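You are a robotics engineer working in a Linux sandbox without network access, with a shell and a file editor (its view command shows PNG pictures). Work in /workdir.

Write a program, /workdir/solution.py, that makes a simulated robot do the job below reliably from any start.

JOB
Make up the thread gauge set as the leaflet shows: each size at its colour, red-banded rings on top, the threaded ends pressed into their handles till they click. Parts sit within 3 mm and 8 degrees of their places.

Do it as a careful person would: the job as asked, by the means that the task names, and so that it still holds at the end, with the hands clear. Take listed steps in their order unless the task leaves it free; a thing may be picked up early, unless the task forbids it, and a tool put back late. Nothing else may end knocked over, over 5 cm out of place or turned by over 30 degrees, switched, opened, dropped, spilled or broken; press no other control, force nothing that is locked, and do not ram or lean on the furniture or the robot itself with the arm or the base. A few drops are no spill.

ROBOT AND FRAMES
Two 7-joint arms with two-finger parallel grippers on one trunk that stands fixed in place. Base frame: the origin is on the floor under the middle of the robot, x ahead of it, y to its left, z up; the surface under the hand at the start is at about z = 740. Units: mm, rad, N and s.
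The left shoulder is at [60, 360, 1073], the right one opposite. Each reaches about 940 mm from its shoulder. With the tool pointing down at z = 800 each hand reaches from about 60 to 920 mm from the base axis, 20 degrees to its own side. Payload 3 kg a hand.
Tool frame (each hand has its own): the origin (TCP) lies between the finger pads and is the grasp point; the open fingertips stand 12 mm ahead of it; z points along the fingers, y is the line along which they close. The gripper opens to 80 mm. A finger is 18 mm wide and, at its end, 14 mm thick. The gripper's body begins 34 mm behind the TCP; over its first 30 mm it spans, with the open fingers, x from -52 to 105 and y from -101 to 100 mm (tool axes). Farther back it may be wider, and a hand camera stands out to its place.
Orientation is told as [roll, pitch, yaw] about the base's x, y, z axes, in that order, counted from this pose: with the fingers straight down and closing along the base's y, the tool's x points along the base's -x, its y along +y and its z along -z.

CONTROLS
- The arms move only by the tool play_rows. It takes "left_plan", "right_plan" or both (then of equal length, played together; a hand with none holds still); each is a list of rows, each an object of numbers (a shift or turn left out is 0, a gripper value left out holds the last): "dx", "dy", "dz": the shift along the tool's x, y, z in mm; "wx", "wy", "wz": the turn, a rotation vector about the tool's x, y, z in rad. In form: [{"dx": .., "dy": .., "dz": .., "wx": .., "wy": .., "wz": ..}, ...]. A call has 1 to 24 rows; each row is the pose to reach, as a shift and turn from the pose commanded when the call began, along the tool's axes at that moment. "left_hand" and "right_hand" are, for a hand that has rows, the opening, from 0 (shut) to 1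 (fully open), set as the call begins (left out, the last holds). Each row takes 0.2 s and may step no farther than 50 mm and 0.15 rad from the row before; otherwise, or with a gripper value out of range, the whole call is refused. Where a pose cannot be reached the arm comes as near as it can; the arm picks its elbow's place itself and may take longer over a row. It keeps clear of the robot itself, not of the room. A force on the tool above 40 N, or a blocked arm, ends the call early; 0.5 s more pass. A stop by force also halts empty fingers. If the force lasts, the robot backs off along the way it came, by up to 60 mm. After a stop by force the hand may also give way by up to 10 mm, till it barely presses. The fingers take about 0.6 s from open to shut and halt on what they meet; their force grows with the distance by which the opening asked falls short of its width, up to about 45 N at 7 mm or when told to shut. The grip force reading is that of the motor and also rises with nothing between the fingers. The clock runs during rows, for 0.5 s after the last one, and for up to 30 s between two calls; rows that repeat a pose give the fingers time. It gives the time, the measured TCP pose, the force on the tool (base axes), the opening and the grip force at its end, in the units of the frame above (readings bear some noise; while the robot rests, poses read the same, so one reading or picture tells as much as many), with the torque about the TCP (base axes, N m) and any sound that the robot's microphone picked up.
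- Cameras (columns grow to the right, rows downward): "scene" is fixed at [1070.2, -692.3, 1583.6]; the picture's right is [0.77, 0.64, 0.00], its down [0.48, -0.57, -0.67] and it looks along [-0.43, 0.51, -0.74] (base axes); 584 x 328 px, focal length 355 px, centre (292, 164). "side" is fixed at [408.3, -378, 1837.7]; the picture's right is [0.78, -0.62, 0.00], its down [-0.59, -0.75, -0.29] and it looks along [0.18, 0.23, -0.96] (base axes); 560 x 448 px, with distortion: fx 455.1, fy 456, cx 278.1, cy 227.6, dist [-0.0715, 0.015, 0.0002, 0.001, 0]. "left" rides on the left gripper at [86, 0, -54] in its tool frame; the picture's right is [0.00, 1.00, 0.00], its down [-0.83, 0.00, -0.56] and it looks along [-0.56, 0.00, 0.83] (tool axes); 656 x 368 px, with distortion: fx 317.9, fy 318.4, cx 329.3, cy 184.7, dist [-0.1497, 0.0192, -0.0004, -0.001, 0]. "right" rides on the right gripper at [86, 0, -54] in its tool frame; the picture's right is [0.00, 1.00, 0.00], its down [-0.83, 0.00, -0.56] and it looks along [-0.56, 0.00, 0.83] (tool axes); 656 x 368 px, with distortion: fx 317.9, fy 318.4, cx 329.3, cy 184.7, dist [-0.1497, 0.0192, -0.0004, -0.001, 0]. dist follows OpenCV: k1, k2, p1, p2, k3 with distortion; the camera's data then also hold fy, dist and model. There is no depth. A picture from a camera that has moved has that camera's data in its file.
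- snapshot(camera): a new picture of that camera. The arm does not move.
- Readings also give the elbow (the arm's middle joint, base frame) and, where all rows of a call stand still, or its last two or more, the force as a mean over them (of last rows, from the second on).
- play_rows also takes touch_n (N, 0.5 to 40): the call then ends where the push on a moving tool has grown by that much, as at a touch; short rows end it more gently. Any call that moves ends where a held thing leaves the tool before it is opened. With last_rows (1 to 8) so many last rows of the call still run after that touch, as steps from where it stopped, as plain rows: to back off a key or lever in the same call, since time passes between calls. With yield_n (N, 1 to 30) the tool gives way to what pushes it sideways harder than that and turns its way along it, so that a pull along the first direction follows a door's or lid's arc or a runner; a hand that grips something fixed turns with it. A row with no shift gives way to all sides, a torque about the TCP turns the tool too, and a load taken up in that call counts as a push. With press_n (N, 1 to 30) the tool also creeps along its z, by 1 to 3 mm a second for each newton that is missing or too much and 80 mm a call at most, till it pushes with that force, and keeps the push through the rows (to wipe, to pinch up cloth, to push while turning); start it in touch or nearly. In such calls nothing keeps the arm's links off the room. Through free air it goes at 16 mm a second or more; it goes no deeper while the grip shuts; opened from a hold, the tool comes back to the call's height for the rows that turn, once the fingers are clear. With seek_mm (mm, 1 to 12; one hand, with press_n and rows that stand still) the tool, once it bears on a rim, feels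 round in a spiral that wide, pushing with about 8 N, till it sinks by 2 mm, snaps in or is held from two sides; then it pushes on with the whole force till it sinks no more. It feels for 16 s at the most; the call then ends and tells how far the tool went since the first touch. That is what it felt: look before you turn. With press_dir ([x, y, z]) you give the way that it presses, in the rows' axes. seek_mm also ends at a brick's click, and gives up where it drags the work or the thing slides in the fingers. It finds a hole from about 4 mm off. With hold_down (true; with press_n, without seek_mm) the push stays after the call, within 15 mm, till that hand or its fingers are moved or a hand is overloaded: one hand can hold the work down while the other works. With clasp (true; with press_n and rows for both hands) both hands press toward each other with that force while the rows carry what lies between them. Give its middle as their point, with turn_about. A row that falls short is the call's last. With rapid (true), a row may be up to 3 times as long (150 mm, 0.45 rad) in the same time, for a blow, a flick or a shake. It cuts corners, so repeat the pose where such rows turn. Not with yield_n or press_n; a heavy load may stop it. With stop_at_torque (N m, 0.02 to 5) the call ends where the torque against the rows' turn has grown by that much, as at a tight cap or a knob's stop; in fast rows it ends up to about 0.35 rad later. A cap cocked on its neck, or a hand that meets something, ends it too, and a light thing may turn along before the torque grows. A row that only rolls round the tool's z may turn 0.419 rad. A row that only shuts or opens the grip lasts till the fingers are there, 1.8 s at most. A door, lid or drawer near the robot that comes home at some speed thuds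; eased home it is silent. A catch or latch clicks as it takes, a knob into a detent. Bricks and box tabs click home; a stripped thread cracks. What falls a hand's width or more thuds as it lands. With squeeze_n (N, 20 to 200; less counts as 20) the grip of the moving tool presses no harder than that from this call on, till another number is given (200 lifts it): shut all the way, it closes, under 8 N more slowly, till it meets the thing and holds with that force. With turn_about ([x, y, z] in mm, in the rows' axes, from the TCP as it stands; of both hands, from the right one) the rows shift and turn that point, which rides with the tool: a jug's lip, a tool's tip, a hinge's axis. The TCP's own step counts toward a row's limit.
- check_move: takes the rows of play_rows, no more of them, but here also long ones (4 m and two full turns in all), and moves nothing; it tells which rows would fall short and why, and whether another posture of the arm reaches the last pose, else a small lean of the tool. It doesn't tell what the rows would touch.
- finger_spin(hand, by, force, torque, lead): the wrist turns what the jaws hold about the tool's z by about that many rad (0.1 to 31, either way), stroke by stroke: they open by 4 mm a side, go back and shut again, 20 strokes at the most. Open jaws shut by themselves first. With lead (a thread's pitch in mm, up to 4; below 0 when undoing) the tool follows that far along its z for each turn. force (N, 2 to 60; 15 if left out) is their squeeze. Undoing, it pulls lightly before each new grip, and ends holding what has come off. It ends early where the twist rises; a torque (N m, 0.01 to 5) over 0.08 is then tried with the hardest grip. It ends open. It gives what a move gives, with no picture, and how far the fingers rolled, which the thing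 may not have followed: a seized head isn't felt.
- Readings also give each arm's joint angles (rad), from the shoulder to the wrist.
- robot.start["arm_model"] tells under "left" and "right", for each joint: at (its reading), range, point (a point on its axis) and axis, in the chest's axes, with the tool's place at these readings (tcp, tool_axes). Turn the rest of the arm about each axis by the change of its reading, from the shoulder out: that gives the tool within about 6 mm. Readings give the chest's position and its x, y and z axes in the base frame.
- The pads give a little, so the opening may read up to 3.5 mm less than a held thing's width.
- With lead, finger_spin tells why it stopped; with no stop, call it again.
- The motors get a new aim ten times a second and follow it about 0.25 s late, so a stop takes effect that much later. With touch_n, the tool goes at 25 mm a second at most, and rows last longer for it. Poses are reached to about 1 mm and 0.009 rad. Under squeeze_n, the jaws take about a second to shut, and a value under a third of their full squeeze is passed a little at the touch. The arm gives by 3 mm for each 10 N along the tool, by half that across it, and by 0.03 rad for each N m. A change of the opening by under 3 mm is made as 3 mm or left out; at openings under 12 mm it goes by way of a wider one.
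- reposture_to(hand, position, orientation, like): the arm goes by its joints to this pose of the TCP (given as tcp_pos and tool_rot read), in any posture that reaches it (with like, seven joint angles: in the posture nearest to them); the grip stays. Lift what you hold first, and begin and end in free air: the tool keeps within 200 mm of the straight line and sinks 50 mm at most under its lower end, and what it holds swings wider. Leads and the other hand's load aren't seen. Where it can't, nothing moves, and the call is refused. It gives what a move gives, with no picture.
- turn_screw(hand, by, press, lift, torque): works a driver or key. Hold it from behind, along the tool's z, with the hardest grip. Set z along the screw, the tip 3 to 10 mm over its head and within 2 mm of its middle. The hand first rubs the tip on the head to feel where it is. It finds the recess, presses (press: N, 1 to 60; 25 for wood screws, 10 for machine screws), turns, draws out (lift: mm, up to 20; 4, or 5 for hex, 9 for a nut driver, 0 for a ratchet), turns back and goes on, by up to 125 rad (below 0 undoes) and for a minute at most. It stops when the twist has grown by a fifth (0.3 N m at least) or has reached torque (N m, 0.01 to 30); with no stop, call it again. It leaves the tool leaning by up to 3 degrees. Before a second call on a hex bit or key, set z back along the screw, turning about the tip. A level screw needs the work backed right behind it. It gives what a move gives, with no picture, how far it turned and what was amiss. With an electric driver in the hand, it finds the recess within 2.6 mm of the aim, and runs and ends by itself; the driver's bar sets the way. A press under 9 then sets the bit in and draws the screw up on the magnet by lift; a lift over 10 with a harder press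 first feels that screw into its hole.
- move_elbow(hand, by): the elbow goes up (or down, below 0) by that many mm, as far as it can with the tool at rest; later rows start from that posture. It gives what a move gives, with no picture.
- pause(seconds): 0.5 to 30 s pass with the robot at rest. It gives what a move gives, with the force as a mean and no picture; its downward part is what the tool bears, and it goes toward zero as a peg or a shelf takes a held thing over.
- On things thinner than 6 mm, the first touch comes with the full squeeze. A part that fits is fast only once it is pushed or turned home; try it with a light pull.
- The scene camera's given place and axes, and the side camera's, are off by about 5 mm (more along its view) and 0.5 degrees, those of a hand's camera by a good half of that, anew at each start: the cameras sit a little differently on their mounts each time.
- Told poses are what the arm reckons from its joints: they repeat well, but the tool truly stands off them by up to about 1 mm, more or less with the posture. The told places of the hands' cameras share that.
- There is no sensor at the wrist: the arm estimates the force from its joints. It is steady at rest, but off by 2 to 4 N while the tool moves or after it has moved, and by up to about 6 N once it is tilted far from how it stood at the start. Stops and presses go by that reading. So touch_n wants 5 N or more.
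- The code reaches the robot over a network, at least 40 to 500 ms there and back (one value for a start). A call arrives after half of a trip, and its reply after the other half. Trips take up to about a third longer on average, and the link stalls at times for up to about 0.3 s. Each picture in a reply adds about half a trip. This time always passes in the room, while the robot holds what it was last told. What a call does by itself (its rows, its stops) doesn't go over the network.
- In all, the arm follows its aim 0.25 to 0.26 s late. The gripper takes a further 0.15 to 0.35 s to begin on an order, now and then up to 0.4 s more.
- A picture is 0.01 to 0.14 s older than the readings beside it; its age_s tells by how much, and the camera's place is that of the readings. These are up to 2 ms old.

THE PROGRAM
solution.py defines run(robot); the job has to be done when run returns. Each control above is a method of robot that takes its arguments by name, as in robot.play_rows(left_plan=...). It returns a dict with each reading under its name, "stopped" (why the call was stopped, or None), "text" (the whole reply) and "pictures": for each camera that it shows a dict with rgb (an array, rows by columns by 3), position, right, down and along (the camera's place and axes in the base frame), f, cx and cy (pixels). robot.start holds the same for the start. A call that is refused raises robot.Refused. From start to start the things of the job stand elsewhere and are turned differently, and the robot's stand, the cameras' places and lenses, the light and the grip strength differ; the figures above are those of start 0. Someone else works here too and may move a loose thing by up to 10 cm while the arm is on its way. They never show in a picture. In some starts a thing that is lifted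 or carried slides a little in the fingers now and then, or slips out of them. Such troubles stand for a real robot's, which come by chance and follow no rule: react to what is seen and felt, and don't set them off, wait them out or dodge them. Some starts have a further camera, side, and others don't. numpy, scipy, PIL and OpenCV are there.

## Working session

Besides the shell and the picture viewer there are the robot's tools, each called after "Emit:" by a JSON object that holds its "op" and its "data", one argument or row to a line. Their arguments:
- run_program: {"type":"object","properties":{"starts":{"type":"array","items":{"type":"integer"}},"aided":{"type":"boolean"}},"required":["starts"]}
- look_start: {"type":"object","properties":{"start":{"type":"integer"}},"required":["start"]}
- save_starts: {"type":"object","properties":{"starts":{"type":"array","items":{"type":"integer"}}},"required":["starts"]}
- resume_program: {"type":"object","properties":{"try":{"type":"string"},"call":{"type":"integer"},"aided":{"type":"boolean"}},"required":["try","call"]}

Start 0 reads:
clock: 0.0
left_tcp_pos: [641.5, 187.4, 1084.4]
left_tool_rot: [0.0, 0.0, 0.0]
left_force: [0.0, 0.0, 0.0]
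left_wrist_torque: [0.0, 0.0, 0.0]
left_finger_gap: 79.9
left_grip_force: 0.1
left_joint angles: [0.206, 0.168, 0.087, 1.819, -0.016, 1.155, 0.298]
left_elbow: [190.0, 325.0, 1371.1]
right_tcp_pos: [424.5, -341.8, 997.7]
right_tool_rot: [0.0, 0.0, 0.0]
right_force: [0.0, 0.0, 0.0]
right_wrist_torque: [0.0, 0.0, 0.0]
right_finger_gap: 79.9
right_grip_force: 0.1
right_joint angles: [-0.002, -0.466, 0.052, 2.747, 0.031, 0.86, 0.026]
right_elbow: [-8.0, -355.9, 1391.9]
chest position: [-0.1, 0.0, 1073.1]
chest axes: [[1.0, 0.0, 0.0], [0.0, 1.0, 0.0], [0.0, 0.0, 1.0]]
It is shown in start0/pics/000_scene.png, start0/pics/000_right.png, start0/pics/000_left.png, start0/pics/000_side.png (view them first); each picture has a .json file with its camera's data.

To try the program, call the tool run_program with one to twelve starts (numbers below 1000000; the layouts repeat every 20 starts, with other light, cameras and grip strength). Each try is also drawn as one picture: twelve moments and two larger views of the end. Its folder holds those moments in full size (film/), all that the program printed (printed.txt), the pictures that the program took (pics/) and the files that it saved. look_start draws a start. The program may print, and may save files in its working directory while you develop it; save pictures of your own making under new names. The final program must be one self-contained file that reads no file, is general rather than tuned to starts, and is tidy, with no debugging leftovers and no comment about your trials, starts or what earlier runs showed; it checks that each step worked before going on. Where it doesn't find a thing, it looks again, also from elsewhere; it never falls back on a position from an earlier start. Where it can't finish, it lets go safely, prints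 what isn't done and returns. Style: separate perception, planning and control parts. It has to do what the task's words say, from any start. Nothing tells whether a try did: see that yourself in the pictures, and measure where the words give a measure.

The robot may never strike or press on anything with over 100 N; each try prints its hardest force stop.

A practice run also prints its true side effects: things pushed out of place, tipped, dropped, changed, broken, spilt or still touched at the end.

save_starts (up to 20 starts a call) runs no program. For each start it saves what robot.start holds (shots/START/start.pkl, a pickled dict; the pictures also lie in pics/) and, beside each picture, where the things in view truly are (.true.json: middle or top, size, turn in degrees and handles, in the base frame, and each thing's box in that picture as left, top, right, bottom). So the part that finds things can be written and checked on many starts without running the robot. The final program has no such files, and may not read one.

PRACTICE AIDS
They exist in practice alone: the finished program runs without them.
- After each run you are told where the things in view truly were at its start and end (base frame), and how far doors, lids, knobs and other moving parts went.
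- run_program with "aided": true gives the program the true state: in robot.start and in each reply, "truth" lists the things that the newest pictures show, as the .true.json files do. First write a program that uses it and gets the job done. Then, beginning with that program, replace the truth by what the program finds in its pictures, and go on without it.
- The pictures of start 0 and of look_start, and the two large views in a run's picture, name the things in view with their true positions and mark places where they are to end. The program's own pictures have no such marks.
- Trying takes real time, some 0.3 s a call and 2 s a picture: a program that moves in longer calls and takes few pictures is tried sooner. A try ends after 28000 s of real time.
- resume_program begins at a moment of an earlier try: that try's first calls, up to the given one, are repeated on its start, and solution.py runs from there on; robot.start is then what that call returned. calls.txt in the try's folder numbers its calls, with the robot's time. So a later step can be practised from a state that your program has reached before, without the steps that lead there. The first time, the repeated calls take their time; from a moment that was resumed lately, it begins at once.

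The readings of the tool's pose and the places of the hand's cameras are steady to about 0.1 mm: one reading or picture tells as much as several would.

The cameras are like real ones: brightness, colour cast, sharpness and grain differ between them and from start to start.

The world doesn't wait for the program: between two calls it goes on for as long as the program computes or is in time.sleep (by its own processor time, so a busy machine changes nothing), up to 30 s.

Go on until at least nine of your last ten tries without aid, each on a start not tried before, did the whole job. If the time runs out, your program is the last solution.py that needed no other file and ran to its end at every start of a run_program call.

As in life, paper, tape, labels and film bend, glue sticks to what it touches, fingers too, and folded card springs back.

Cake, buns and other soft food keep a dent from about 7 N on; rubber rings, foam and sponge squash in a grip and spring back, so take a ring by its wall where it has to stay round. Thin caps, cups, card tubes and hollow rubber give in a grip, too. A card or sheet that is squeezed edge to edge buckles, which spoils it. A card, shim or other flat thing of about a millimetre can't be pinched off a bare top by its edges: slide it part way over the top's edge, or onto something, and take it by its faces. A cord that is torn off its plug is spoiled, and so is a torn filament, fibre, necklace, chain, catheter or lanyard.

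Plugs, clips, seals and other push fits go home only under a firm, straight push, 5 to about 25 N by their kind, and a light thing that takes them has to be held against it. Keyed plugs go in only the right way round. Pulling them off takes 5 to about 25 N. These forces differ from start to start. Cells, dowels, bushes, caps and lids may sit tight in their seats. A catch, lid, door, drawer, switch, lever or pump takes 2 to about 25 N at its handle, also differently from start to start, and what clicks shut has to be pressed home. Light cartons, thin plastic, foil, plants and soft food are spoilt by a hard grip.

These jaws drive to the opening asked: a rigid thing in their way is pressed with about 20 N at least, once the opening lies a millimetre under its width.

```bash
cd /workdir; ls -laR . | head -50; cat start0/pics/*.json; nproc; python3 -c "import cv2, scipy, numpy; print(cv2.__version__, scipy.__version__, numpy.__version__)"; python3 --version
```

```text
.:
total 16
drwxr-xr-x  4 agent agent 4096 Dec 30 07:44 .
drwxr-xr-x 22 root  root  4096 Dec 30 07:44 ..
drwxr-xr-x  2 agent agent 4096 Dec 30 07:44 pics
drwxr-xr-x  3 agent agent 4096 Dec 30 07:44 start0

./pics:
total 8
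drwxr-xr-x 2 agent agent 4096 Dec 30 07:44 .
drwxr-xr-x 4 agent agent 4096 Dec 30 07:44 ..

./start0:
total 12
drwxr-xr-x 3 agent agent 4096 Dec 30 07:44 .
drwxr-xr-x 4 agent agent 4096 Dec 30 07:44 ..
drwxr-xr-x 2 agent agent 4096 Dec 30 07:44 pics

./start0/pics:
total 1508
drwxr-xr-x 2 agent agent   4096 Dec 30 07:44 .
drwxr-xr-x 3 agent agent   4096 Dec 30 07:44 ..
-rw-r--r-- 1 agent agent    274 Jan  1  1970 000_left.json
-rw-r--r-- 1 agent agent 399983 Jan  1  1970 000_left.png
-rw-r--r-- 1 agent agent    273 Jan  1  1970 000_right.json
-rw-r--r-- 1 agent agent 389112 Jan  1  1970 000_right.png
-rw-r--r-- 1 agent agent    196 Jan  1  1970 000_scene.json
-rw-r--r-- 1 agent agent 335767 Jan  1  1970 000_scene.png
-rw-r--r-- 1 agent agent    272 Jan  1  1970 000_side.json
-rw-r--r-- 1 agent agent 389525 Jan  1  1970 000_side.png
{"position": [556.0, 186.4, 1138.2], "right": [-0.0003, 1.0, -0.0009], "down": [0.8268, 0.0007, 0.5624], "along": [0.5624, -0.0006, -0.8268], "f": 317.9, "cx": 329.3, "cy": 184.7, "fy": 318.4, "dist": [-0.1497, 0.0192, -0.0004, -0.001, 0], "model": "radial", "age_s": 0.051}{"position": [337.9, -340.6, 1051.6], "right": [-0.0001, 1.0, -0.0003], "down": [0.827, 0.0002, 0.5621], "along": [0.5621, -0.0002, -0.827], "f": 317.9, "cx": 329.3, "cy": 184.7, "fy": 318.4, "dist": [-0.1497, 0.0192, -0.0004, -0.001, 0], "model": "radial", "age_s": 0.017}{"position": [1070.2, -692.3, 1583.6], "right": [0.7667, 0.642, 0.0], "down": [0.4776, -0.5703, -0.6683], "along": [-0.4291, 0.5124, -0.7439], "f": 355.4, "cx": 292.0, "cy": 164.0, "age_s": 0.034}{"position": [408.3, -378.0, 1837.7], "right": [0.7844, -0.6202, 0.0], "down": [-0.5938, -0.751, -0.2889], "along": [0.1792, 0.2266, -0.9574], "f": 455.1, "cx": 278.1, "cy": 227.6, "fy": 456.0, "dist": [-0.0715, 0.015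, 0.0002, 0.001, 0], "model": "radial", "age_s": 0.046}2
4.12.0 1.16.1 2.3.5
Python 3.13.15
```

View /workdir/start0/pics/000_scene.png

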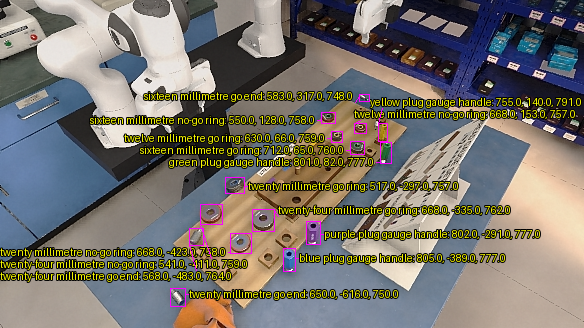

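View /workdir/start0/pics/000_right.png

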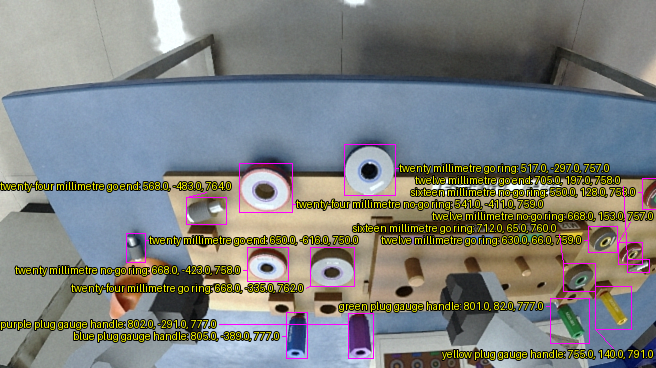

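View /workdir/start0/pics/000_left.png

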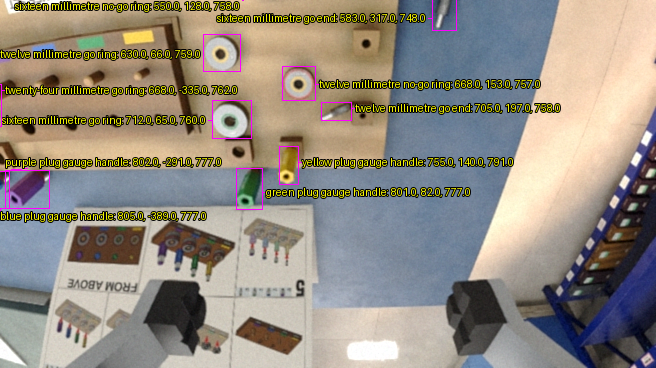

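View /workdir/start0/pics/000_side.png

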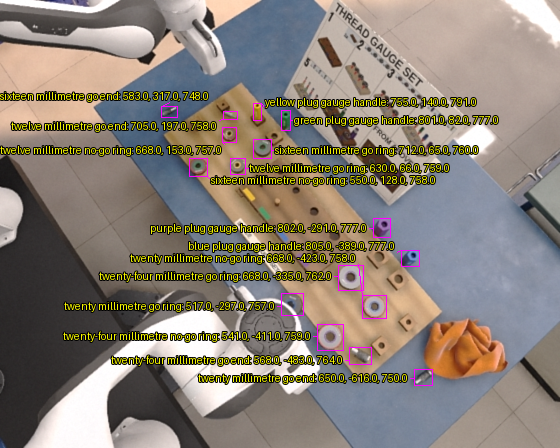

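Emit:
{"op": "save_starts", "data": {
  "starts": [0,1,2,3,4,5,6,7,8,9,10,11,12,13,14,15,16,17,18,19]
}}

```text
shots/0: start.pkl, pics/000_scene.true.json, pics/000_right.true.json, pics/000_left.true.json, pics/000_side.true.json
shots/1: start.pkl, pics/000_scene.true.json, pics/000_right.true.json, pics/000_left.true.json, pics/000_side.true.json
shots/2: start.pkl, pics/000_scene.true.json, pics/000_right.true.json, pics/000_left.true.json, pics/000_side.true.json
shots/3: start.pkl, pics/000_scene.true.json, pics/000_right.true.json, pics/000_left.true.json, pics/000_side.true.json
shots/4: start.pkl, pics/000_scene.true.json, pics/000_right.true.json, pics/000_left.true.json, pics/000_side.true.json
shots/5: start.pkl, pics/000_scene.true.json, pics/000_right.true.json, pics/000_left.true.json, pics/000_side.true.json
shots/6: start.pkl, pics/000_scene.true.json, pics/000_right.true.json, pics/000_left.true.json, pics/000_side.true.json
shots/7: start.pkl, pics/000_scene.true.json, pics/000_right.true.json, pics/000_left.true.json, pics/000_side.true.json
shots/8: start.pkl, pics/000_scene.true.json, pics/000_right.true.json, pics/000_left.true.json, pics/000_side.true.json
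shots/9: start.pkl, pics/000_scene.true.json, pics/000_right.true.json, pics/000_left.true.json, pics/000_side.true.json
shots/10: start.pkl, pics/000_scene.true.json, pics/000_right.true.json, pics/000_left.true.json, pics/000_side.true.json
shots/11: start.pkl, pics/000_scene.true.json, pics/000_right.true.json, pics/000_left.true.json, pics/000_side.true.json
shots/12: start.pkl, pics/000_scene.true.json, pics/000_right.true.json, pics/000_left.true.json, pics/000_side.true.json
shots/13: start.pkl, pics/000_scene.true.json, pics/000_right.true.json, pics/000_left.true.json, pics/000_side.true.json
shots/14: start.pkl, pics/000_scene.true.json, pics/000_right.true.json, pics/000_left.true.json, pics/000_side.true.json
shots/15: start.pkl, pics/000_scene.true.json, pics/000_right.true.json, pics/000_left.true.json, pics/000_side.true.json
shots/16: start.pkl, pics/000_scene.true.json, pics/000_right.true.json, pics/000_left.true.json, pics/000_side.true.json
shots/17: start.pkl, pics/000_scene.true.json, pics/000_right.true.json, pics/000_left.true.json, pics/000_side.true.json
shots/18: start.pkl, pics/000_scene.true.json, pics/000_right.true.json, pics/000_left.true.json, pics/000_side.true.json
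shots/19: start.pkl, pics/000_scene.true.json, pics/000_right.true.json, pics/000_left.true.json, pics/000_side.true.json
```

Emit:
{"op": "look_start", "data": {
  "start": 1
}}

```text
clock: 0.0
left_tcp_pos: [549.5, 206.2, 1032.6]
left_tool_rot: [-0.002, 0.001, 0.0]
left_force: [0.0, 0.0, 0.0]
left_wrist_torque: [0.0, 0.0, 0.0]
left_finger_gap: 80.1
left_grip_force: 0.1
left_joint angles: [0.216, -0.059, 0.086, 2.244, 0.009, 0.958, 0.298]
left_elbow: [120.0, 339.2, 1392.9]
right_tcp_pos: [469.3, -255.9, 1092.6]
right_tool_rot: [-0.001, -0.002, 0.002]
right_force: [0.0, 0.0, 0.0]
right_wrist_torque: [0.0, 0.0, 0.0]
right_finger_gap: 80.1
right_grip_force: 0.1
right_joint angles: [0.115, -0.401, 0.124, 2.429, 0.051, 1.11, 0.204]
right_elbow: [11.1, -354.9, 1395.7]
chest position: [0.1, 0.1, 1073.2]
chest axes: [[1.0, 0.0, 0.0], [0.0, 1.0, 0.0], [0.0, 0.0, 1.0]]
pictures: runs/002_start1/pics/000_scene.png, runs/002_start1/pics/000_right.png, runs/002_start1/pics/000_left.png, runs/002_start1/pics/000_side.png
```

```bash
cd /workdir; ls shots/0 shots/0/pics; cat shots/0/pics/000_scene.true.json; echo; python3 -c "
import pickle
d=pickle.load(open('shots/0/start.pkl','rb'))
for k,v in d.items():
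    if k=='pictures':
        for c,p in v.items(): print(c,{a:(b if a!='rgb' else b.shape) for a,b in p.items()})
    else: print(k,repr(v))
"
```

```text
shots/0:
pics
start.pkl

shots/0/pics:
000_left.json
000_left.png
000_left.true.json
000_right.json
000_right.png
000_right.true.json
000_scene.json
000_scene.png
000_scene.true.json
000_side.json
000_side.png
000_side.true.json
{"time_s": 0.0, "things": [{"name": "twelve millimetre go ring", "centre": [630.0, 66.0, 759.0], "size": [37.0, 37.0, 14.0], "yaw": -172.0, "tilt": 0, "foot_top_z": [752.0, 766.0], "box": [331, 131, 342, 142]}, {"name": "twelve millimetre no-go ring", "centre": [668.0, 153.0, 757.0], "size": [37.0, 37.0, 11.0], "yaw": -90.0, "tilt": 0, "foot_top_z": [752.0, 763.0], "box": [354, 123, 366, 133]}, {"name": "yellow plug gauge handle", "centre": [755.0, 140.0, 791.0], "size": [17.0, 20.0, 75.0], "yaw": -90.0, "tilt": 0, "foot_top_z": [754.0, 829.0], "box": [378, 123, 387, 141]}, {"name": "sixteen millimetre go ring", "centre": [712.0, 65.0, 760.0], "size": [44.0, 44.0, 16.0], "yaw": 114.0, "tilt": 0, "foot_top_z": [752.0, 768.0], "box": [350, 141, 364, 154]}, {"name": "sixteen millimetre no-go ring", "centre": [550.0, 128.0, 758.0], "size": [44.0, 44.0, 12.0], "yaw": -26.0, "tilt": 0, "foot_top_z": [752.0, 764.0], "box": [321, 112, 335, 123]}, {"name": "green plug gauge handle", "centre": [801.0, 82.0, 777.0], "size": [21.0, 24.0, 75.0], "yaw": -85.0, "tilt": 0, "foot_top_z": [740.0, 815.0], "box": [380, 142, 391, 163]}, {"name": "twenty millimetre go ring", "centre": [517.0, -297.0, 757.0], "size": [52.0, 52.0, 18.0], "yaw": 119.0, "tilt": 19, "foot_top_z": [737.0, 777.0], "box": [225, 177, 244, 193]}, {"name": "twenty millimetre no-go ring", "centre": [668.0, -423.0, 758.0], "size": [52.0, 52.0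, 13.0], "yaw": -90.0, "tilt": 0, "foot_top_z": [752.0, 765.0], "box": [230, 233, 251, 253]}, {"name": "blue plug gauge handle", "centre": [805.0, -389.0, 777.0], "size": [25.0, 29.0, 75.0], "yaw": -75.0, "tilt": 0, "foot_top_z": [740.0, 815.0], "box": [283, 248, 295, 271]}, {"name": "twenty-four millimetre go ring", "centre": [668.0, -335.0, 762.0], "size": [57.0, 57.0, 20.0], "yaw": -90.0, "tilt": 0, "foot_top_z": [752.0, 772.0], "box": [252, 209, 274, 231]}, {"name": "twenty-four millimetre no-go ring", "centre": [541.0, -411.0, 759.0], "size": [57.0, 57.0, 14.0], "yaw": 81.0, "tilt": 0, "foot_top_z": [752.0, 766.0], "box": [200, 204, 222, 224]}, {"name": "purple plug gauge handle", "centre": [802.0, -291.0, 777.0], "size": [29.0, 33.0, 75.0], "yaw": 6.0, "tilt": 0, "foot_top_z": [740.0, 815.0], "box": [306, 221, 320, 244]}, {"name": "twelve millimetre go end", "centre": [705.0, 197.0, 758.0], "size": [12.0, 12.0, 39.0], "yaw": -154.0, "tilt": 90, "foot_top_z": [751.0, 764.0]}, {"name": "sixteen millimetre go end", "centre": [583.0, 317.0, 748.0], "size": [16.0, 16.0, 41.0], "yaw": 82.0, "tilt": 90, "foot_top_z": [738.0, 758.0], "box": [359, 94, 369, 101]}, {"name": "twenty millimetre go end", "centre": [650.0, -616.0, 750.0], "size": [20.0, 20.0, 43.0], "yaw": -95.0, "tilt": 90, "foot_top_z": [736.0, 763.0], "box": [170, 288, 185, 306]}, {"name": "twenty-four millimetre go end", "centre": [568.0, -483.0, 764.0], "size": [24.0, 24.0, 45.0], "yaw": -160.0, "tilt": 90, "foot_top_z": [749.0, 779.0], "box": [189, 228, 203, 245]}]}
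stopped None
text 'clock: 0.0\nleft_tcp_pos: [641.5, 187.4, 1084.4]\nleft_tool_rot: [0.0, 0.0, 0.0]\nleft_force: [0.0, 0.0, 0.0]\nleft_wrist_torque: [0.0, 0.0, 0.0]\nleft_finger_gap: 79.9\nleft_grip_force: 0.1\nleft_joint angles: [0.206, 0.168, 0.087, 1.819, -0.016, 1.155, 0.298]\nleft_elbow: [190.0, 325.0, 1371.1]\nright_tcp_pos: [424.5, -341.8, 997.7]\nright_tool_rot: [0.0, 0.0, 0.0]\nright_force: [0.0, 0.0, 0.0]\nright_wrist_torque: [0.0, 0.0, 0.0]\nright_finger_gap: 79.9\nright_grip_force: 0.1\nright_joint angles: [-0.002, -0.466, 0.052, 2.747, 0.031, 0.86, 0.026]\nright_elbow: [-8.0, -355.9, 1391.9]\nchest position: [-0.1, 0.0, 1073.1]\nchest axes: [[1.0, 0.0, 0.0], [0.0, 1.0, 0.0], [0.0, 0.0, 1.0]]'
clock 0.0
left_tcp_pos [641.5, 187.4, 1084.4]
left_tool_rot [0.0, 0.0, 0.0]
left_force [0.0, 0.0, 0.0]
left_wrist_torque [0.0, 0.0, 0.0]
left_finger_gap 79.9
left_grip_force 0.1
left_joint angles [0.206, 0.168, 0.087, 1.819, -0.016, 1.155, 0.298]
left_elbow [190.0, 325.0, 1371.1]
right_tcp_pos [424.5, -341.8, 997.7]
right_tool_rot [0.0, 0.0, 0.0]
right_force [0.0, 0.0, 0.0]
right_wrist_torque [0.0, 0.0, 0.0]
right_finger_gap 79.9
right_grip_force 0.1
right_joint angles [-0.002, -0.466, 0.052, 2.747, 0.031, 0.86, 0.026]
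right_elbow [-8.0, -355.9, 1391.9]
chest position [-0.1, 0.0, 1073.1]
chest axes [[1.0, 0.0, 0.0], [0.0, 1.0, 0.0], [0.0, 0.0, 1.0]]
scene {'position': array([1070.2, -692.3, 1583.6]), 'right': array([0.7667, 0.642 , 0.    ]), 'down': array([ 0.4776, -0.5703, -0.6683]), 'along': array([-0.4291,  0.5124, -0.7439]), 'f': 355.4, 'cx': 292.0, 'cy': 164.0, 'age_s': 0.034, 'rgb': (328, 584, 3)}
right {'position': array([ 337.9, -340.6, 1051.6]), 'right': array([-1.e-04,  1.e+00, -3.e-04]), 'down': array([8.270e-01, 2.000e-04, 5.621e-01]), 'along': array([ 5.621e-01, -2.000e-04, -8.270e-01]), 'f': 317.9, 'cx': 329.3, 'cy': 184.7, 'fy': 318.4, 'dist': array([-0.1497,  0.0192, -0.0004, -0.001 ,  0.    ]), 'model': 'radial', 'age_s': 0.017, 'rgb': (368, 656, 3)}
left {'position': array([ 556. ,  186.4, 1138.2]), 'right': array([-3.e-04,  1.e+00, -9.e-04]), 'down': array([8.268e-01, 7.000e-04, 5.624e-01]), 'along': array([ 5.624e-01, -6.000e-04, -8.268e-01]), 'f': 317.9, 'cx': 329.3, 'cy': 184.7, 'fy': 318.4, 'dist': array([-0.1497,  0.0192, -0.0004, -0.001 ,  0.    ]), 'model': 'radial', 'age_s': 0.051, 'rgb': (368, 656, 3)}
side {'position': array([ 408.3, -378. , 1837.7]), 'right': array([ 0.7844, -0.6202,  0.    ]), 'down': array([-0.5938, -0.751 , -0.2889]), 'along': array([ 0.1792,  0.2266, -0.9574]), 'f': 455.1, 'cx': 278.1, 'cy': 227.6, 'fy': 456.0, 'dist': array([-0.0715,  0.015 ,  0.0002,  0.001 ,  0.    ]), 'model': 'radial', 'age_s': 0.046, 'rgb': (448, 560, 3)}
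arm_model {'left': {'at': [0.20682, 0.1679, 0.08744, 1.81898, -0.01623, 1.15506, 0.29915], 'range': [[-2.86234, 2.86234], [-1.72788, 1.72788], [-2.86234, 2.86234], [0.10472, 3.03687], [-2.86234, 2.86234], [-0.57596, 3.12414], [-3.64774, 2.07694]], 'point': [[60.0, 360.0, 0.0], [60.0, 360.0, 0.0], [111.7, 349.2, 311.6], [189.5, 325.5, 297.8], [557.4, 213.3, 218.4], [557.4, 213.3, 218.4], [641.6, 187.3, 111.4]], 'axis': [[0.0, 0.0, -1.0], [0.2053, 0.9787, 0.0], [-0.1636, 0.0343, -0.9859], [0.2888, 0.9573, -0.0146], [-0.8743, 0.2699, 0.4035], [0.2951, 0.9555, 0.0002], [-0.0005, -0.0001, 1.0]], 'slides': [False, False, False, False, False, False, False], 'tcp': [641.6, 187.3, 11.4], 'tool_axes': [[-1.0, 0.0003, -0.0005], [0.0003, 1.0, 0.0001], [0.0005, 0.0001, -1.0]]}, 'right': {'at': [-0.00087, -0.46618, 0.05306, 2.74662, 0.03159, 0.86045, 0.02635], 'range': [[-2.86234, 2.86234], [-1.72788, 1.72788], [-2.86234, 2.86234], [0.10472, 3.03687], [-2.86234, 2.86234], [-0.57596, 3.12414], [-3.64774, 2.07694]], 'point': [[60.0, -360.0, 0.0], [60.0, -360.0, 0.0], [-82.0, -359.9, 282.3], [-8.4, -355.6, 319.3], [336.4, -344.0, 131.6], [336.4, -344.0, 131.6], [424.4, -341.7, 24.6]], 'axis': [[0.0, 0.0, 1.0], [0.0009, 1.0, 0.0], [-0.4494, 0.0004, 0.8933], [-0.0464, 0.9986, -0.0238], [0.7581, 0.0197, -0.6518], [-0.0259, 0.9997, 0.0001], [0.0004, 0.0001, -1.0]], 'slides': [False, False, False, False, False, False, False], 'tcp': [424.4, -341.7, -75.4], 'tool_axes': [[-1.0, 0.0004, -0.0004], [0.0004, 1.0, 0.0001], [0.0004, 0.0001, -1.0]]}}
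```

View /workdir/runs/002_start1/pics/000_side.png

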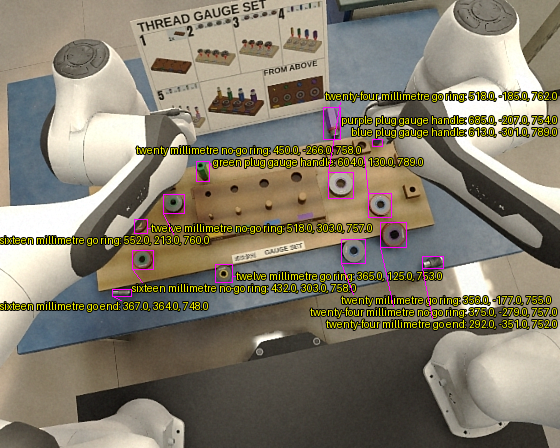

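```bash
cd /workdir; cat > tab.py <<'E'
import json,glob,pickle
for s in range(20):
    T={}
    for f in glob.glob(f'shots/{s}/pics/*.true.json'):
        j=json.load(open(f))
        for t in j['things']: T[t['name']]=t
        ks=set(j.keys())
    d=pickle.load(open(f'shots/{s}/start.pkl','rb'))
    print('== start',s,len(T),list(d['pictures']),ks,d['left_tcp_pos'],d['right_tcp_pos'],d['chest position'])
    if s<6:
      for n in sorted(T):
        t=T[n]; print('  ',n[:34].ljust(34),t['centre'],t['size'],t['yaw'],t['tilt'],t['foot_top_z'],[k for k in t if k not in('name','centre','size','yaw','tilt','foot_top_z','box')])
E
python3 tab.py
python3 - <<'E'
import cv2,numpy as np
for cam in ['scene','side','left','right']:
    ims=[cv2.imread(f'/workdir/shots/{s}/pics/000_{cam}.png') for s in range(20)]
    print(cam,[i.shape if i is not None else None for i in ims][:20])
E
```

```text
== start 0 16 ['scene', 'right', 'left', 'side'] {'things', 'time_s'} [641.5, 187.4, 1084.4] [424.5, -341.8, 997.7] [-0.1, 0.0, 1073.1]
   blue plug gauge handle             [805.0, -389.0, 777.0] [25.0, 29.0, 75.0] -75.0 0 [740.0, 815.0] []
   green plug gauge handle            [801.0, 82.0, 777.0] [21.0, 24.0, 75.0] -85.0 0 [740.0, 815.0] []
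   purple plug gauge handle           [802.0, -291.0, 777.0] [29.0, 33.0, 75.0] 6.0 0 [740.0, 815.0] []
   sixteen millimetre go end          [583.0, 317.0, 748.0] [16.0, 16.0, 41.0] 82.0 90 [738.0, 758.0] []
   sixteen millimetre go ring         [712.0, 65.0, 760.0] [44.0, 44.0, 16.0] 114.0 0 [752.0, 768.0] []
   sixteen millimetre no-go ring      [550.0, 128.0, 758.0] [44.0, 44.0, 12.0] -26.0 0 [752.0, 764.0] []
   twelve millimetre go end           [705.0, 197.0, 758.0] [12.0, 12.0, 39.0] -154.0 90 [751.0, 764.0] []
   twelve millimetre go ring          [630.0, 66.0, 759.0] [37.0, 37.0, 14.0] -172.0 0 [752.0, 766.0] []
   twelve millimetre no-go ring       [668.0, 153.0, 757.0] [37.0, 37.0, 11.0] -90.0 0 [752.0, 763.0] []
   twenty millimetre go end           [650.0, -616.0, 750.0] [20.0, 20.0, 43.0] -95.0 90 [736.0, 763.0] []
   twenty millimetre go ring          [517.0, -297.0, 757.0] [52.0, 52.0, 18.0] 119.0 19 [737.0, 777.0] []
   twenty millimetre no-go ring       [668.0, -423.0, 758.0] [52.0, 52.0, 13.0] -90.0 0 [752.0, 765.0] []
   twenty-four millimetre go end      [568.0, -483.0, 764.0] [24.0, 24.0, 45.0] -160.0 90 [749.0, 779.0] []
   twenty-four millimetre go ring     [668.0, -335.0, 762.0] [57.0, 57.0, 20.0] -90.0 0 [752.0, 772.0] []
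   twenty-four millimetre no-go ring  [541.0, -411.0, 759.0] [57.0, 57.0, 14.0] 81.0 0 [752.0, 766.0] []
   yellow plug gauge handle           [755.0, 140.0, 791.0] [17.0, 20.0, 75.0] -90.0 0 [754.0, 829.0] []
== start 1 16 ['scene', 'right', 'left', 'side'] {'things', 'time_s'} [549.5, 206.2, 1032.6] [469.3, -255.9, 1092.6] [0.1, 0.1, 1073.2]
   blue plug gauge handle             [613.0, -301.0, 789.0] [25.0, 29.0, 75.0] 89.0 0 [752.0, 827.0] []
   green plug gauge handle            [604.0, 130.0, 789.0] [21.0, 24.0, 75.0] -173.0 0 [752.0, 827.0] []
   purple plug gauge handle           [685.0, -207.0, 754.0] [29.0, 33.0, 75.0] 87.0 90 [733.0, 776.0] []
   sixteen millimetre go end          [367.0, 364.0, 748.0] [16.0, 16.0, 41.0] 170.0 90 [739.0, 756.0] []
   sixteen millimetre go ring         [552.0, 213.0, 760.0] [44.0, 44.0, 16.0] 22.0 0 [752.0, 768.0] []
   sixteen millimetre no-go ring      [432.0, 303.0, 758.0] [44.0, 44.0, 12.0] -90.0 0 [752.0, 764.0] []
   twelve millimetre go end           [570.0, 318.0, 758.0] [12.0, 12.0, 39.0] -146.0 90 [751.0, 764.0] []
   twelve millimetre go ring          [365.0, 125.0, 753.0] [37.0, 37.0, 14.0] 95.0 22 [740.0, 767.0] []
   twelve millimetre no-go ring       [518.0, 303.0, 757.0] [37.0, 37.0, 11.0] -90.0 0 [752.0, 763.0] []
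   twenty millimetre go end           [562.0, -384.0, 762.0] [20.0, 20.0, 43.0] -105.0 89 [750.0, 774.0] []
   twenty millimetre go ring          [356.0, -177.0, 755.0] [52.0, 52.0, 18.0] 161.0 14 [738.0, 772.0] []
   twenty millimetre no-go ring       [450.0, -266.0, 758.0] [52.0, 52.0, 13.0] 98.0 0 [752.0, 765.0] []
   twenty-four millimetre go end      [292.0, -351.0, 752.0] [24.0, 24.0, 45.0] -176.0 90 [736.0, 768.0] []
   twenty-four millimetre go ring     [518.0, -185.0, 762.0] [57.0, 57.0, 20.0] -90.0 0 [752.0, 772.0] []
   twenty-four millimetre no-go ring  [375.0, -279.0, 757.0] [57.0, 57.0, 14.0] -2.0 23 [740.0, 775.0] []
   yellow plug gauge handle           [605.0, 290.0, 791.0] [17.0, 20.0, 75.0] -90.0 0 [754.0, 829.0] []
== start 2 16 ['scene', 'right', 'left', 'side'] {'things', 'time_s'} [524.1, 146.6, 1056.9] [527.1, -326.5, 1059.5] [-0.1, 0.0, 1073.0]
   blue plug gauge handle             [754.0, -391.0, 777.0] [25.0, 29.0, 75.0] -72.0 0 [740.0, 815.0] []
   green plug gauge handle            [733.0, 91.0, 789.0] [21.0, 24.0, 75.0] -128.0 0 [752.0, 827.0] []
   purple plug gauge handle           [707.0, -231.0, 789.0] [29.0, 33.0, 75.0] 170.0 0 [752.0, 827.0] []
   sixteen millimetre go end          [515.0, 278.0, 760.0] [16.0, 16.0, 41.0] -151.0 90 [749.0, 770.0] []
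   sixteen millimetre go ring         [618.0, 115.0, 760.0] [44.0, 44.0, 16.0] -90.0 0 [752.0, 768.0] []
   sixteen millimetre no-go ring      [532.0, 203.0, 758.0] [44.0, 44.0, 12.0] -90.0 0 [752.0, 764.0] []
   twelve millimetre go end           [670.0, 235.0, 758.0] [12.0, 12.0, 39.0] -81.0 90 [750.0, 765.0] []
   twelve millimetre go ring          [450.0, 139.0, 747.0] [37.0, 37.0, 14.0] 25.0 0 [740.0, 754.0] []
   twelve millimetre no-go ring       [618.0, 203.0, 757.0] [37.0, 37.0, 11.0] -90.0 0 [752.0, 763.0] []
   twenty millimetre go end           [624.0, -464.0, 762.0] [20.0, 20.0, 43.0] 176.0 90 [749.0, 775.0] []
   twenty millimetre go ring          [461.0, -331.0, 756.0] [52.0, 52.0, 18.0] 177.0 16 [740.0, 772.0] []
   twenty millimetre no-go ring       [618.0, -373.0, 758.0] [52.0, 52.0, 13.0] -90.0 0 [752.0, 765.0] []
   twenty-four millimetre go end      [596.0, -472.0, 764.0] [24.0, 24.0, 45.0] 144.0 90 [750.0, 777.0] []
   twenty-four millimetre go ring     [618.0, -285.0, 762.0] [57.0, 57.0, 20.0] -90.0 0 [752.0, 772.0] []
   twenty-four millimetre no-go ring  [532.0, -373.0, 759.0] [57.0, 57.0, 14.0] -90.0 0 [752.0, 766.0] []
   yellow plug gauge handle           [705.0, 190.0, 791.0] [17.0, 20.0, 75.0] -90.0 0 [754.0, 829.0] []
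== start 3 16 ['scene', 'right', 'left', 'side'] {'things', 'time_s'} [585.2, 307.6, 1087.2] [621.4, -219.0, 1078.2] [-0.0, -0.1, 1072.9]
   blue plug gauge handle             [646.0, -317.0, 789.0] [25.0, 29.0, 75.0] -66.0 0 [752.0, 827.0] []
   green plug gauge handle            [714.0, 157.0, 750.0] [21.0, 24.0, 75.0] -158.0 90 [735.0, 766.0] []
   purple plug gauge handle           [683.0, -156.0, 789.0] [29.0, 33.0, 75.0] -72.0 0 [752.0, 827.0] []
   sixteen millimetre go end          [527.0, 443.0, 748.0] [16.0, 16.0, 41.0] -136.0 90 [737.0, 758.0] []
   sixteen millimetre go ring         [568.0, 215.0, 760.0] [44.0, 44.0, 16.0] -90.0 0 [752.0, 768.0] []
   sixteen millimetre no-go ring      [482.0, 303.0, 758.0] [44.0, 44.0, 12.0] -90.0 0 [752.0, 764.0] []
   twelve millimetre go end           [547.0, 353.0, 758.0] [12.0, 12.0, 39.0] 163.0 90 [751.0, 764.0] []
   twelve millimetre go ring          [415.0, 257.0, 753.0] [37.0, 37.0, 14.0] 16.0 22 [739.0, 768.0] []
   twelve millimetre no-go ring       [591.0, 305.0, 757.0] [37.0, 37.0, 11.0] -13.0 0 [752.0, 763.0] []
   twenty millimetre go end           [573.0, -360.0, 762.0] [20.0, 20.0, 43.0] -179.0 90 [748.0, 776.0] []
   twenty millimetre go ring          [499.0, -206.0, 761.0] [52.0, 52.0, 18.0] -178.0 0 [752.0, 770.0] []
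   twenty millimetre no-go ring       [551.0, -291.0, 758.0] [52.0, 52.0, 13.0] -155.0 0 [752.0, 765.0] []
   twenty-four millimetre go end      [520.0, -350.0, 776.0] [24.0, 24.0, 45.0] -90.0 0 [754.0, 799.0] []
   twenty-four millimetre go ring     [568.0, -185.0, 762.0] [57.0, 57.0, 20.0] -90.0 0 [752.0, 772.0] []
   twenty-four millimetre no-go ring  [452.0, -313.0, 759.0] [57.0, 57.0, 14.0] -23.0 0 [752.0, 766.0] []
   yellow plug gauge handle           [655.0, 290.0, 791.0] [17.0, 20.0, 75.0] -90.0 0 [754.0, 829.0] []
== start 4 16 ['scene', 'right', 'left', 'side'] {'things', 'time_s'} [664.7, 150.0, 1105.1] [467.3, -310.9, 1023.3] [0.0, -0.1, 1073.0]
   blue plug gauge handle             [693.0, -296.0, 752.0] [25.0, 29.0, 75.0] 86.0 90 [734.0, 771.0] []
   green plug gauge handle            [635.0, 130.0, 789.0] [21.0, 24.0, 75.0] -119.0 0 [752.0, 827.0] []
   purple plug gauge handle           [695.0, -259.0, 754.0] [29.0, 33.0, 75.0] 169.0 90 [740.0, 769.0] []
   sixteen millimetre go end          [388.0, 226.0, 760.0] [16.0, 16.0, 41.0] -88.0 90 [750.0, 769.0] []
   sixteen millimetre go ring         [518.0, 115.0, 760.0] [44.0, 44.0, 16.0] -90.0 0 [752.0, 768.0] []
   sixteen millimetre no-go ring      [326.0, 147.0, 746.0] [44.0, 44.0, 12.0] 177.0 0 [740.0, 752.0] []
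   twelve millimetre go end           [561.0, 314.0, 758.0] [12.0, 12.0, 39.0] 28.0 90 [751.0, 764.0] []
   twelve millimetre go ring          [414.0, 111.0, 759.0] [37.0, 37.0, 14.0] 11.0 0 [752.0, 766.0] []
   twelve millimetre no-go ring       [487.0, 204.0, 757.0] [37.0, 37.0, 11.0] -134.0 0 [752.0, 763.0] []
   twenty millimetre go end           [582.0, -409.0, 762.0] [20.0, 20.0, 43.0] 125.0 90 [752.0, 772.0] []
   twenty millimetre go ring          [402.0, -232.0, 761.0] [52.0, 52.0, 18.0] 171.0 0 [752.0, 770.0] []
   twenty millimetre no-go ring       [518.0, -373.0, 758.0] [52.0, 52.0, 13.0] -90.0 0 [752.0, 765.0] []
   twenty-four millimetre go end      [428.0, -473.0, 764.0] [24.0, 24.0, 45.0] -43.0 91 [750.0, 778.0] []
   twenty-four millimetre go ring     [518.0, -285.0, 762.0] [57.0, 57.0, 20.0] -90.0 0 [752.0, 772.0] []
   twenty-four millimetre no-go ring  [371.0, -378.0, 756.0] [57.0, 57.0, 14.0] 154.0 20 [737.0, 775.0] []
   yellow plug gauge handle           [605.0, 190.0, 791.0] [17.0, 20.0, 75.0] -90.0 0 [754.0, 829.0] []
== start 5 16 ['scene', 'right', 'left', 'side'] {'things', 'time_s'} [468.5, 214.8, 1060.3] [545.4, -243.3, 1079.6] [0.2, 0.1, 1072.9]
   blue plug gauge handle             [632.0, -317.0, 789.0] [25.0, 29.0, 75.0] 30.0 0 [752.0, 827.0] []
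   green plug gauge handle            [628.0, 131.0, 789.0] [21.0, 24.0, 75.0] 34.0 0 [752.0, 827.0] []
   purple plug gauge handle           [607.0, -107.0, 766.0] [29.0, 33.0, 75.0] 100.0 90 [752.0, 781.0] []
   sixteen millimetre go end          [433.0, 342.0, 760.0] [16.0, 16.0, 41.0] 157.0 90 [750.0, 769.0] []
   sixteen millimetre go ring         [518.0, 215.0, 760.0] [44.0, 44.0, 16.0] -90.0 0 [752.0, 768.0] []
   sixteen millimetre no-go ring      [421.0, 272.0, 758.0] [44.0, 44.0, 12.0] 100.0 0 [752.0, 764.0] []
   twelve millimetre go end           [523.0, 391.0, 758.0] [12.0, 12.0, 39.0] 121.0 90 [751.0, 764.0] []
   twelve millimetre go ring          [391.0, 119.0, 759.0] [37.0, 37.0, 14.0] 31.0 0 [752.0, 766.0] []
   twelve millimetre no-go ring       [486.0, 281.0, 757.0] [37.0, 37.0, 11.0] -72.0 0 [752.0, 763.0] []
   twenty millimetre go end           [590.0, -360.0, 762.0] [20.0, 20.0, 43.0] -54.0 90 [750.0, 773.0] []
   twenty millimetre go ring          [348.0, -239.0, 749.0] [52.0, 52.0, 18.0] -43.0 0 [740.0, 758.0] []
   twenty millimetre no-go ring       [516.0, -285.0, 758.0] [52.0, 52.0, 13.0] 3.0 0 [752.0, 765.0] []
   twenty-four millimetre go end      [423.0, -355.0, 764.0] [24.0, 24.0, 45.0] 75.0 90 [752.0, 776.0] []
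   twenty-four millimetre go ring     [518.0, -185.0, 762.0] [57.0, 57.0, 20.0] -90.0 0 [752.0, 772.0] []
   twenty-four millimetre no-go ring  [432.0, -273.0, 759.0] [57.0, 57.0, 14.0] -90.0 0 [752.0, 766.0] []
   yellow plug gauge handle           [605.0, 290.0, 791.0] [17.0, 20.0, 75.0] -90.0 0 [754.0, 829.0] []
== start 6 16 ['scene', 'right', 'left', 'side'] {'things', 'time_s'} [594.9, 43.6, 1062.8] [459.8, -413.6, 1076.2] [-0.0, -0.1, 1073.1]
== start 7 16 ['scene', 'right', 'left', 'side'] {'things', 'time_s'} [582.1, 249.3, 1067.4] [509.5, -218.8, 1100.3] [-0.1, -0.1, 1073.1]
== start 8 16 ['scene', 'right', 'left', 'side'] {'things', 'time_s'} [408.8, 35.3, 1052.9] [421.3, -335.8, 1102.4] [0.1, -0.1, 1073.0]
== start 9 16 ['scene', 'right', 'left', 'side'] {'things', 'time_s'} [645.1, 143.8, 1092.0] [489.6, -379.3, 1086.8] [0.1, 0.1, 1073.1]
== start 10 16 ['scene', 'right', 'left', 'side'] {'things', 'time_s'} [484.9, 188.4, 1071.6] [590.3, -251.5, 1037.6] [-0.0, 0.0, 1073.1]
== start 11 16 ['scene', 'right', 'left', 'side'] {'things', 'time_s'} [573.1, 243.7, 1029.6] [562.1, -171.6, 1014.8] [0.0, 0.0, 1073.2]
== start 12 16 ['scene', 'right', 'left', 'side'] {'things', 'time_s'} [542.5, 366.6, 1013.5] [598.7, -128.8, 1017.7] [0.2, 0.0, 1073.2]
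== start 13 16 ['scene', 'right', 'left', 'side'] {'things', 'time_s'} [621.4, 212.5, 1036.3] [472.1, -298.6, 1026.0] [-0.1, -0.1, 1073.1]
== start 14 16 ['scene', 'right', 'left', 'side'] {'things', 'time_s'} [407.5, 49.8, 1096.3] [459.4, -250.4, 1069.9] [0.0, -0.1, 1073.0]
== start 15 16 ['scene', 'right', 'left', 'side'] {'things', 'time_s'} [471.1, 205.8, 1056.9] [563.4, -342.1, 1039.4] [-0.0, 0.1, 1073.1]
== start 16 16 ['scene', 'right', 'left', 'side'] {'things', 'time_s'} [483.8, 36.8, 1027.7] [460.7, -322.8, 1036.0] [-0.0, -0.1, 1073.0]
== start 17 16 ['scene', 'right', 'left', 'side'] {'things', 'time_s'} [621.8, 14.5, 1055.9] [518.9, -449.7, 1104.5] [0.1, -0.0, 1073.1]
== start 18 16 ['scene', 'right', 'left', 'side'] {'things', 'time_s'} [538.9, 119.0, 1044.3] [524.3, -363.5, 1059.7] [-0.0, -0.2, 1073.1]
== start 19 16 ['scene', 'right', 'left', 'side'] {'things', 'time_s'} [648.8, 260.7, 1033.1] [654.2, -235.0, 1005.7] [0.1, -0.0, 1072.9]
scene [(328, 584, 3), (328, 584, 3), (328, 584, 3), (328, 584, 3), (328, 584, 3), (328, 584, 3), (328, 584, 3), (328, 584, 3), (328, 584, 3), (328, 584, 3), (328, 584, 3), (328, 584, 3), (328, 584, 3), (328, 584, 3), (328, 584, 3), (328, 584, 3), (328, 584, 3), (328, 584, 3), (328, 584, 3), (328, 584, 3)]
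side [(448, 560, 3), (448, 560, 3), (448, 560, 3), (448, 560, 3), (448, 560, 3), (448, 560, 3), (448, 560, 3), (448, 560, 3), (448, 560, 3), (448, 560, 3), (448, 560, 3), (448, 560, 3), (448, 560, 3), (448, 560, 3), (448, 560, 3), (448, 560, 3), (448, 560, 3), (448, 560, 3), (448, 560, 3), (448, 560, 3)]
left [(368, 656, 3), (368, 656, 3), (368, 656, 3), (368, 656, 3), (368, 656, 3), (368, 656, 3), (368, 656, 3), (368, 656, 3), (368, 656, 3), (368, 656, 3), (368, 656, 3), (368, 656, 3), (368, 656, 3), (368, 656, 3), (368, 656, 3), (368, 656, 3), (368, 656, 3), (368, 656, 3), (368, 656, 3), (368, 656, 3)]
right [(368, 656, 3), (368, 656, 3), (368, 656, 3), (368, 656, 3), (368, 656, 3), (368, 656, 3), (368, 656, 3), (368, 656, 3), (368, 656, 3), (368, 656, 3), (368, 656, 3), (368, 656, 3), (368, 656, 3), (368, 656, 3), (368, 656, 3), (368, 656, 3), (368, 656, 3), (368, 656, 3), (368, 656, 3), (368, 656, 3)]
```

```bash
cd /workdir; mkdir -p v; cat > mont.py <<'E'
import cv2,numpy as np,sys
def mont(ims,cols,out=None,labels=None):
    h=max(i.shape[0] for i in ims); w=max(i.shape[1] for i in ims)
    rows=(len(ims)+cols-1)//cols
    M=np.zeros((rows*h,cols*w,3),np.uint8)
    for k,i in enumerate(ims):
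        i=i.copy()
        if i.ndim==2: i=cv2.cvtColor(i,cv2.COLOR_GRAY2BGR)
        if labels: cv2.putText(i,str(labels[k]),(4,14),0,0.5,(0,255,255),1)
        M[k//cols*h:k//cols*h+i.shape[0],k%cols*w:k%cols*w+i.shape[1]]=i
    if out: cv2.imwrite(out,M)
    return M
E
python3 - <<'E'
import cv2,numpy as np
from mont import mont
mont([cv2.imread(f'shots/{s}/pics/000_side.png') for s in range(0,9)],3,'v/a.png',list(range(9)))
mont([cv2.imread(f'shots/{s}/pics/000_{c}.png') for s in range(1,6) for c in ['left','right']],2,'v/b.png')
E
python3 - <<'E'
import json,glob,pickle
for s in range(6,20):
    T={}
    for f in glob.glob(f'shots/{s}/pics/*.true.json'):
        j=json.load(open(f))
        for t in j['things']: T[t['name']]=t
    sh=lambda n:n.replace('twenty-four','24').replace('twenty','20').replace('sixteen','16').replace('twelve','12').replace(' millimetre ','').replace(' plug gauge handle','').replace('no-go ring','N').replace('go ring','G').replace('go end','E')
    print(s,' '.join(f"{sh(n)}({t['centre'][0]:.0f},{t['centre'][1]:.0f},{t['centre'][2]-740:.0f}"+(f",t{t['tilt']}" if t['tilt'] else '')+")" for n,t in sorted(T.items())))
E
```

```text
6 blue(666,-405,37) green(653,80,37) purple(605,-340,51) 16E(490,253,20,t90) 16G(550,92,20) 16N(432,153,18) 12E(531,205,18,t90) 12G(399,25,19) 12N(518,153,17) 20E(511,-512,22,t90) 20G(432,-335,21) 20N(558,-416,18) 24E(470,-500,36) 24G(518,-335,22) 24N(383,-457,19) yellow(605,140,51)
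7 blue(535,-354,49) green(561,110,49) purple(534,-275,50,t5) 16E(405,303,20,t90) 16G(468,165,20) 16N(402,239,18) 12E(465,323,18,t90) 12G(282,180,7) 12N(490,257,17) 20E(476,-415,22,t90) 20G(305,-167,15,t14) 20N(468,-323,18) 24E(372,-424,24,t91) 24G(468,-235,22) 24N(326,-314,18,t24) yellow(555,240,51)
8 blue(655,-410,51) green(625,72,49) purple(655,-340,51) 16E(492,236,20,t90) 16G(568,65,20) 16N(427,159,17,t32) 12E(583,231,18,t90) 12G(395,22,7) 12N(571,133,17) 20E(562,-484,22,t90) 20G(398,-283,9) 20N(542,-426,18) 24E(478,-502,24,t90) 24G(568,-335,22) 24N(411,-432,14,t15) yellow(655,140,51)
9 blue(629,-367,37) green(599,94,37) purple(602,-310,37) 16E(345,296,20,t90) 16G(468,115,20) 16N(368,140,18) 12E(460,257,18,t90) 12G(351,10,19) 12N(442,187,17) 20E(462,-455,22,t90) 20G(339,-305,21) 20N(492,-360,18) 24E(367,-463,24,t90) 24G(468,-285,22) 24N(365,-393,19) yellow(555,190,51)
10 blue(620,-306,49) green(631,169,49) purple(605,-190,51) 16E(496,409,20,t90) 16G(536,201,20) 16N(369,295,14,t22) 12E(571,413,18,t90) 12G(420,204,19) 12N(518,303,17) 20E(555,-350,35) 20G(361,-227,16,t16) 20N(514,-265,18) 24E(470,-350,36) 24G(518,-185,22) 24N(344,-318,7) yellow(605,290,51)
11 blue(555,-340,24,t90) green(562,132,49) purple(555,-190,51) 16E(375,364,20,t90) 16G(468,215,20) 16N(294,252,6) 12E(472,401,18,t90) 12G(310,151,7) 12N(428,282,17) 20E(505,-350,35) 20G(288,-168,9) 20N(468,-273,18) 24E(448,-380,24,t91) 24G(468,-185,22) 24N(350,-271,19) yellow(555,290,51)
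12 blue(686,-282,12,t90) green(613,227,49) purple(678,-92,14,t90) 16E(482,394,20,t90) 16G(518,265,20) 16N(432,353,18) 12E(517,422,18,t90) 12G(444,292,19) 12N(512,331,17) 20E(555,-300,35) 20G(404,-135,21) 20N(518,-223,18) 24E(432,-333,24,t89) 24G(518,-135,22) 24N(373,-232,17,t21) yellow(605,340,51)
13 blue(705,-360,51) green(705,120,51) purple(725,-243,49) 16E(535,283,20,t90) 16G(601,129,20) 16N(449,162,6) 12E(675,311,18,t90) 12G(461,83,13,t19) 12N(645,205,17) 20E(625,-456,22,t90) 20G(494,-213,21) 20N(631,-371,18) 24E(571,-422,24,t90) 24G(618,-285,22) 24N(441,-318,7) yellow(705,190,51)
14 blue(654,-337,37) green(635,65,49) purple(605,-290,51) 16E(480,223,20,t90) 16G(506,111,20) 16N(432,203,18) 12E(593,284,18,t90) 12G(348,115,7) 12N(551,188,17) 20E(520,-450,22,t90) 20G(367,-315,17,t19) 20N(492,-389,18) 24E(470,-450,36) 24G(518,-285,22) 24N(406,-434,19) yellow(605,190,51)
15 blue(634,-349,49) green(624,179,49) purple(655,-240,51) 16E(472,341,20,t90) 16G(547,158,20) 16N(380,236,6) 12E(555,359,18,t90) 12G(417,113,14,t23) 12N(587,232,17) 20E(565,-419,22,t90) 20G(395,-182,9) 20N(568,-323,18) 24E(520,-400,36) 24G(568,-235,22) 24N(450,-322,19) yellow(655,240,51)
16 blue(696,-454,49) green(777,-6,20,t69) purple(705,-340,51) 16E(546,222,20,t90) 16G(618,65,20) 16N(476,132,17,t32) 12E(674,254,18,t90) 12G(554,62,19) 12N(659,137,17) 20E(609,-489,22,t90) 20G(453,-343,15,t13) 20N(618,-423,18) 24E(527,-642,12,t90) 24G(618,-335,22) 24N(532,-423,19) yellow(705,140,51)
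17 blue(570,-444,49) green(635,73,49) purple(605,-340,51) 16E(392,235,20,t90) 16G(518,65,20) 16N(333,153,6) 12E(499,258,18,t90) 12G(386,11,19) 12N(518,153,17) 20E(467,-607,10,t90) 20G(428,-389,21) 20N(518,-423,18) 24E(403,-535,24,t89) 24G(518,-335,22) 24N(341,-408,7) yellow(605,140,51)
18 blue(757,-420,12,t90) green(620,66,49) purple(729,-330,14,t90) 16E(484,242,20,t90) 16G(561,88,20) 16N(385,146,6) 12E(563,239,18,t90) 12G(432,63,19) 12N(543,156,17) 20E(568,-526,22,t90) 20G(447,-354,21) 20N(591,-453,18) 24E(520,-500,36) 24G(568,-335,22) 24N(410,-462,14,t15) yellow(655,140,51)
19 blue(655,-310,51) green(728,99,10,t90) purple(655,-240,51) 16E(537,381,8,t90) 16G(568,165,20) 16N(456,238,18) 12E(605,330,33) 12G(409,140,7) 12N(608,239,17) 20E(605,-400,35) 20G(410,-148,16,t16) 20N(568,-323,18) 24E(451,-343,24,t90) 24G(568,-235,22) 24N(392,-297,7) yellow(655,240,51)
```

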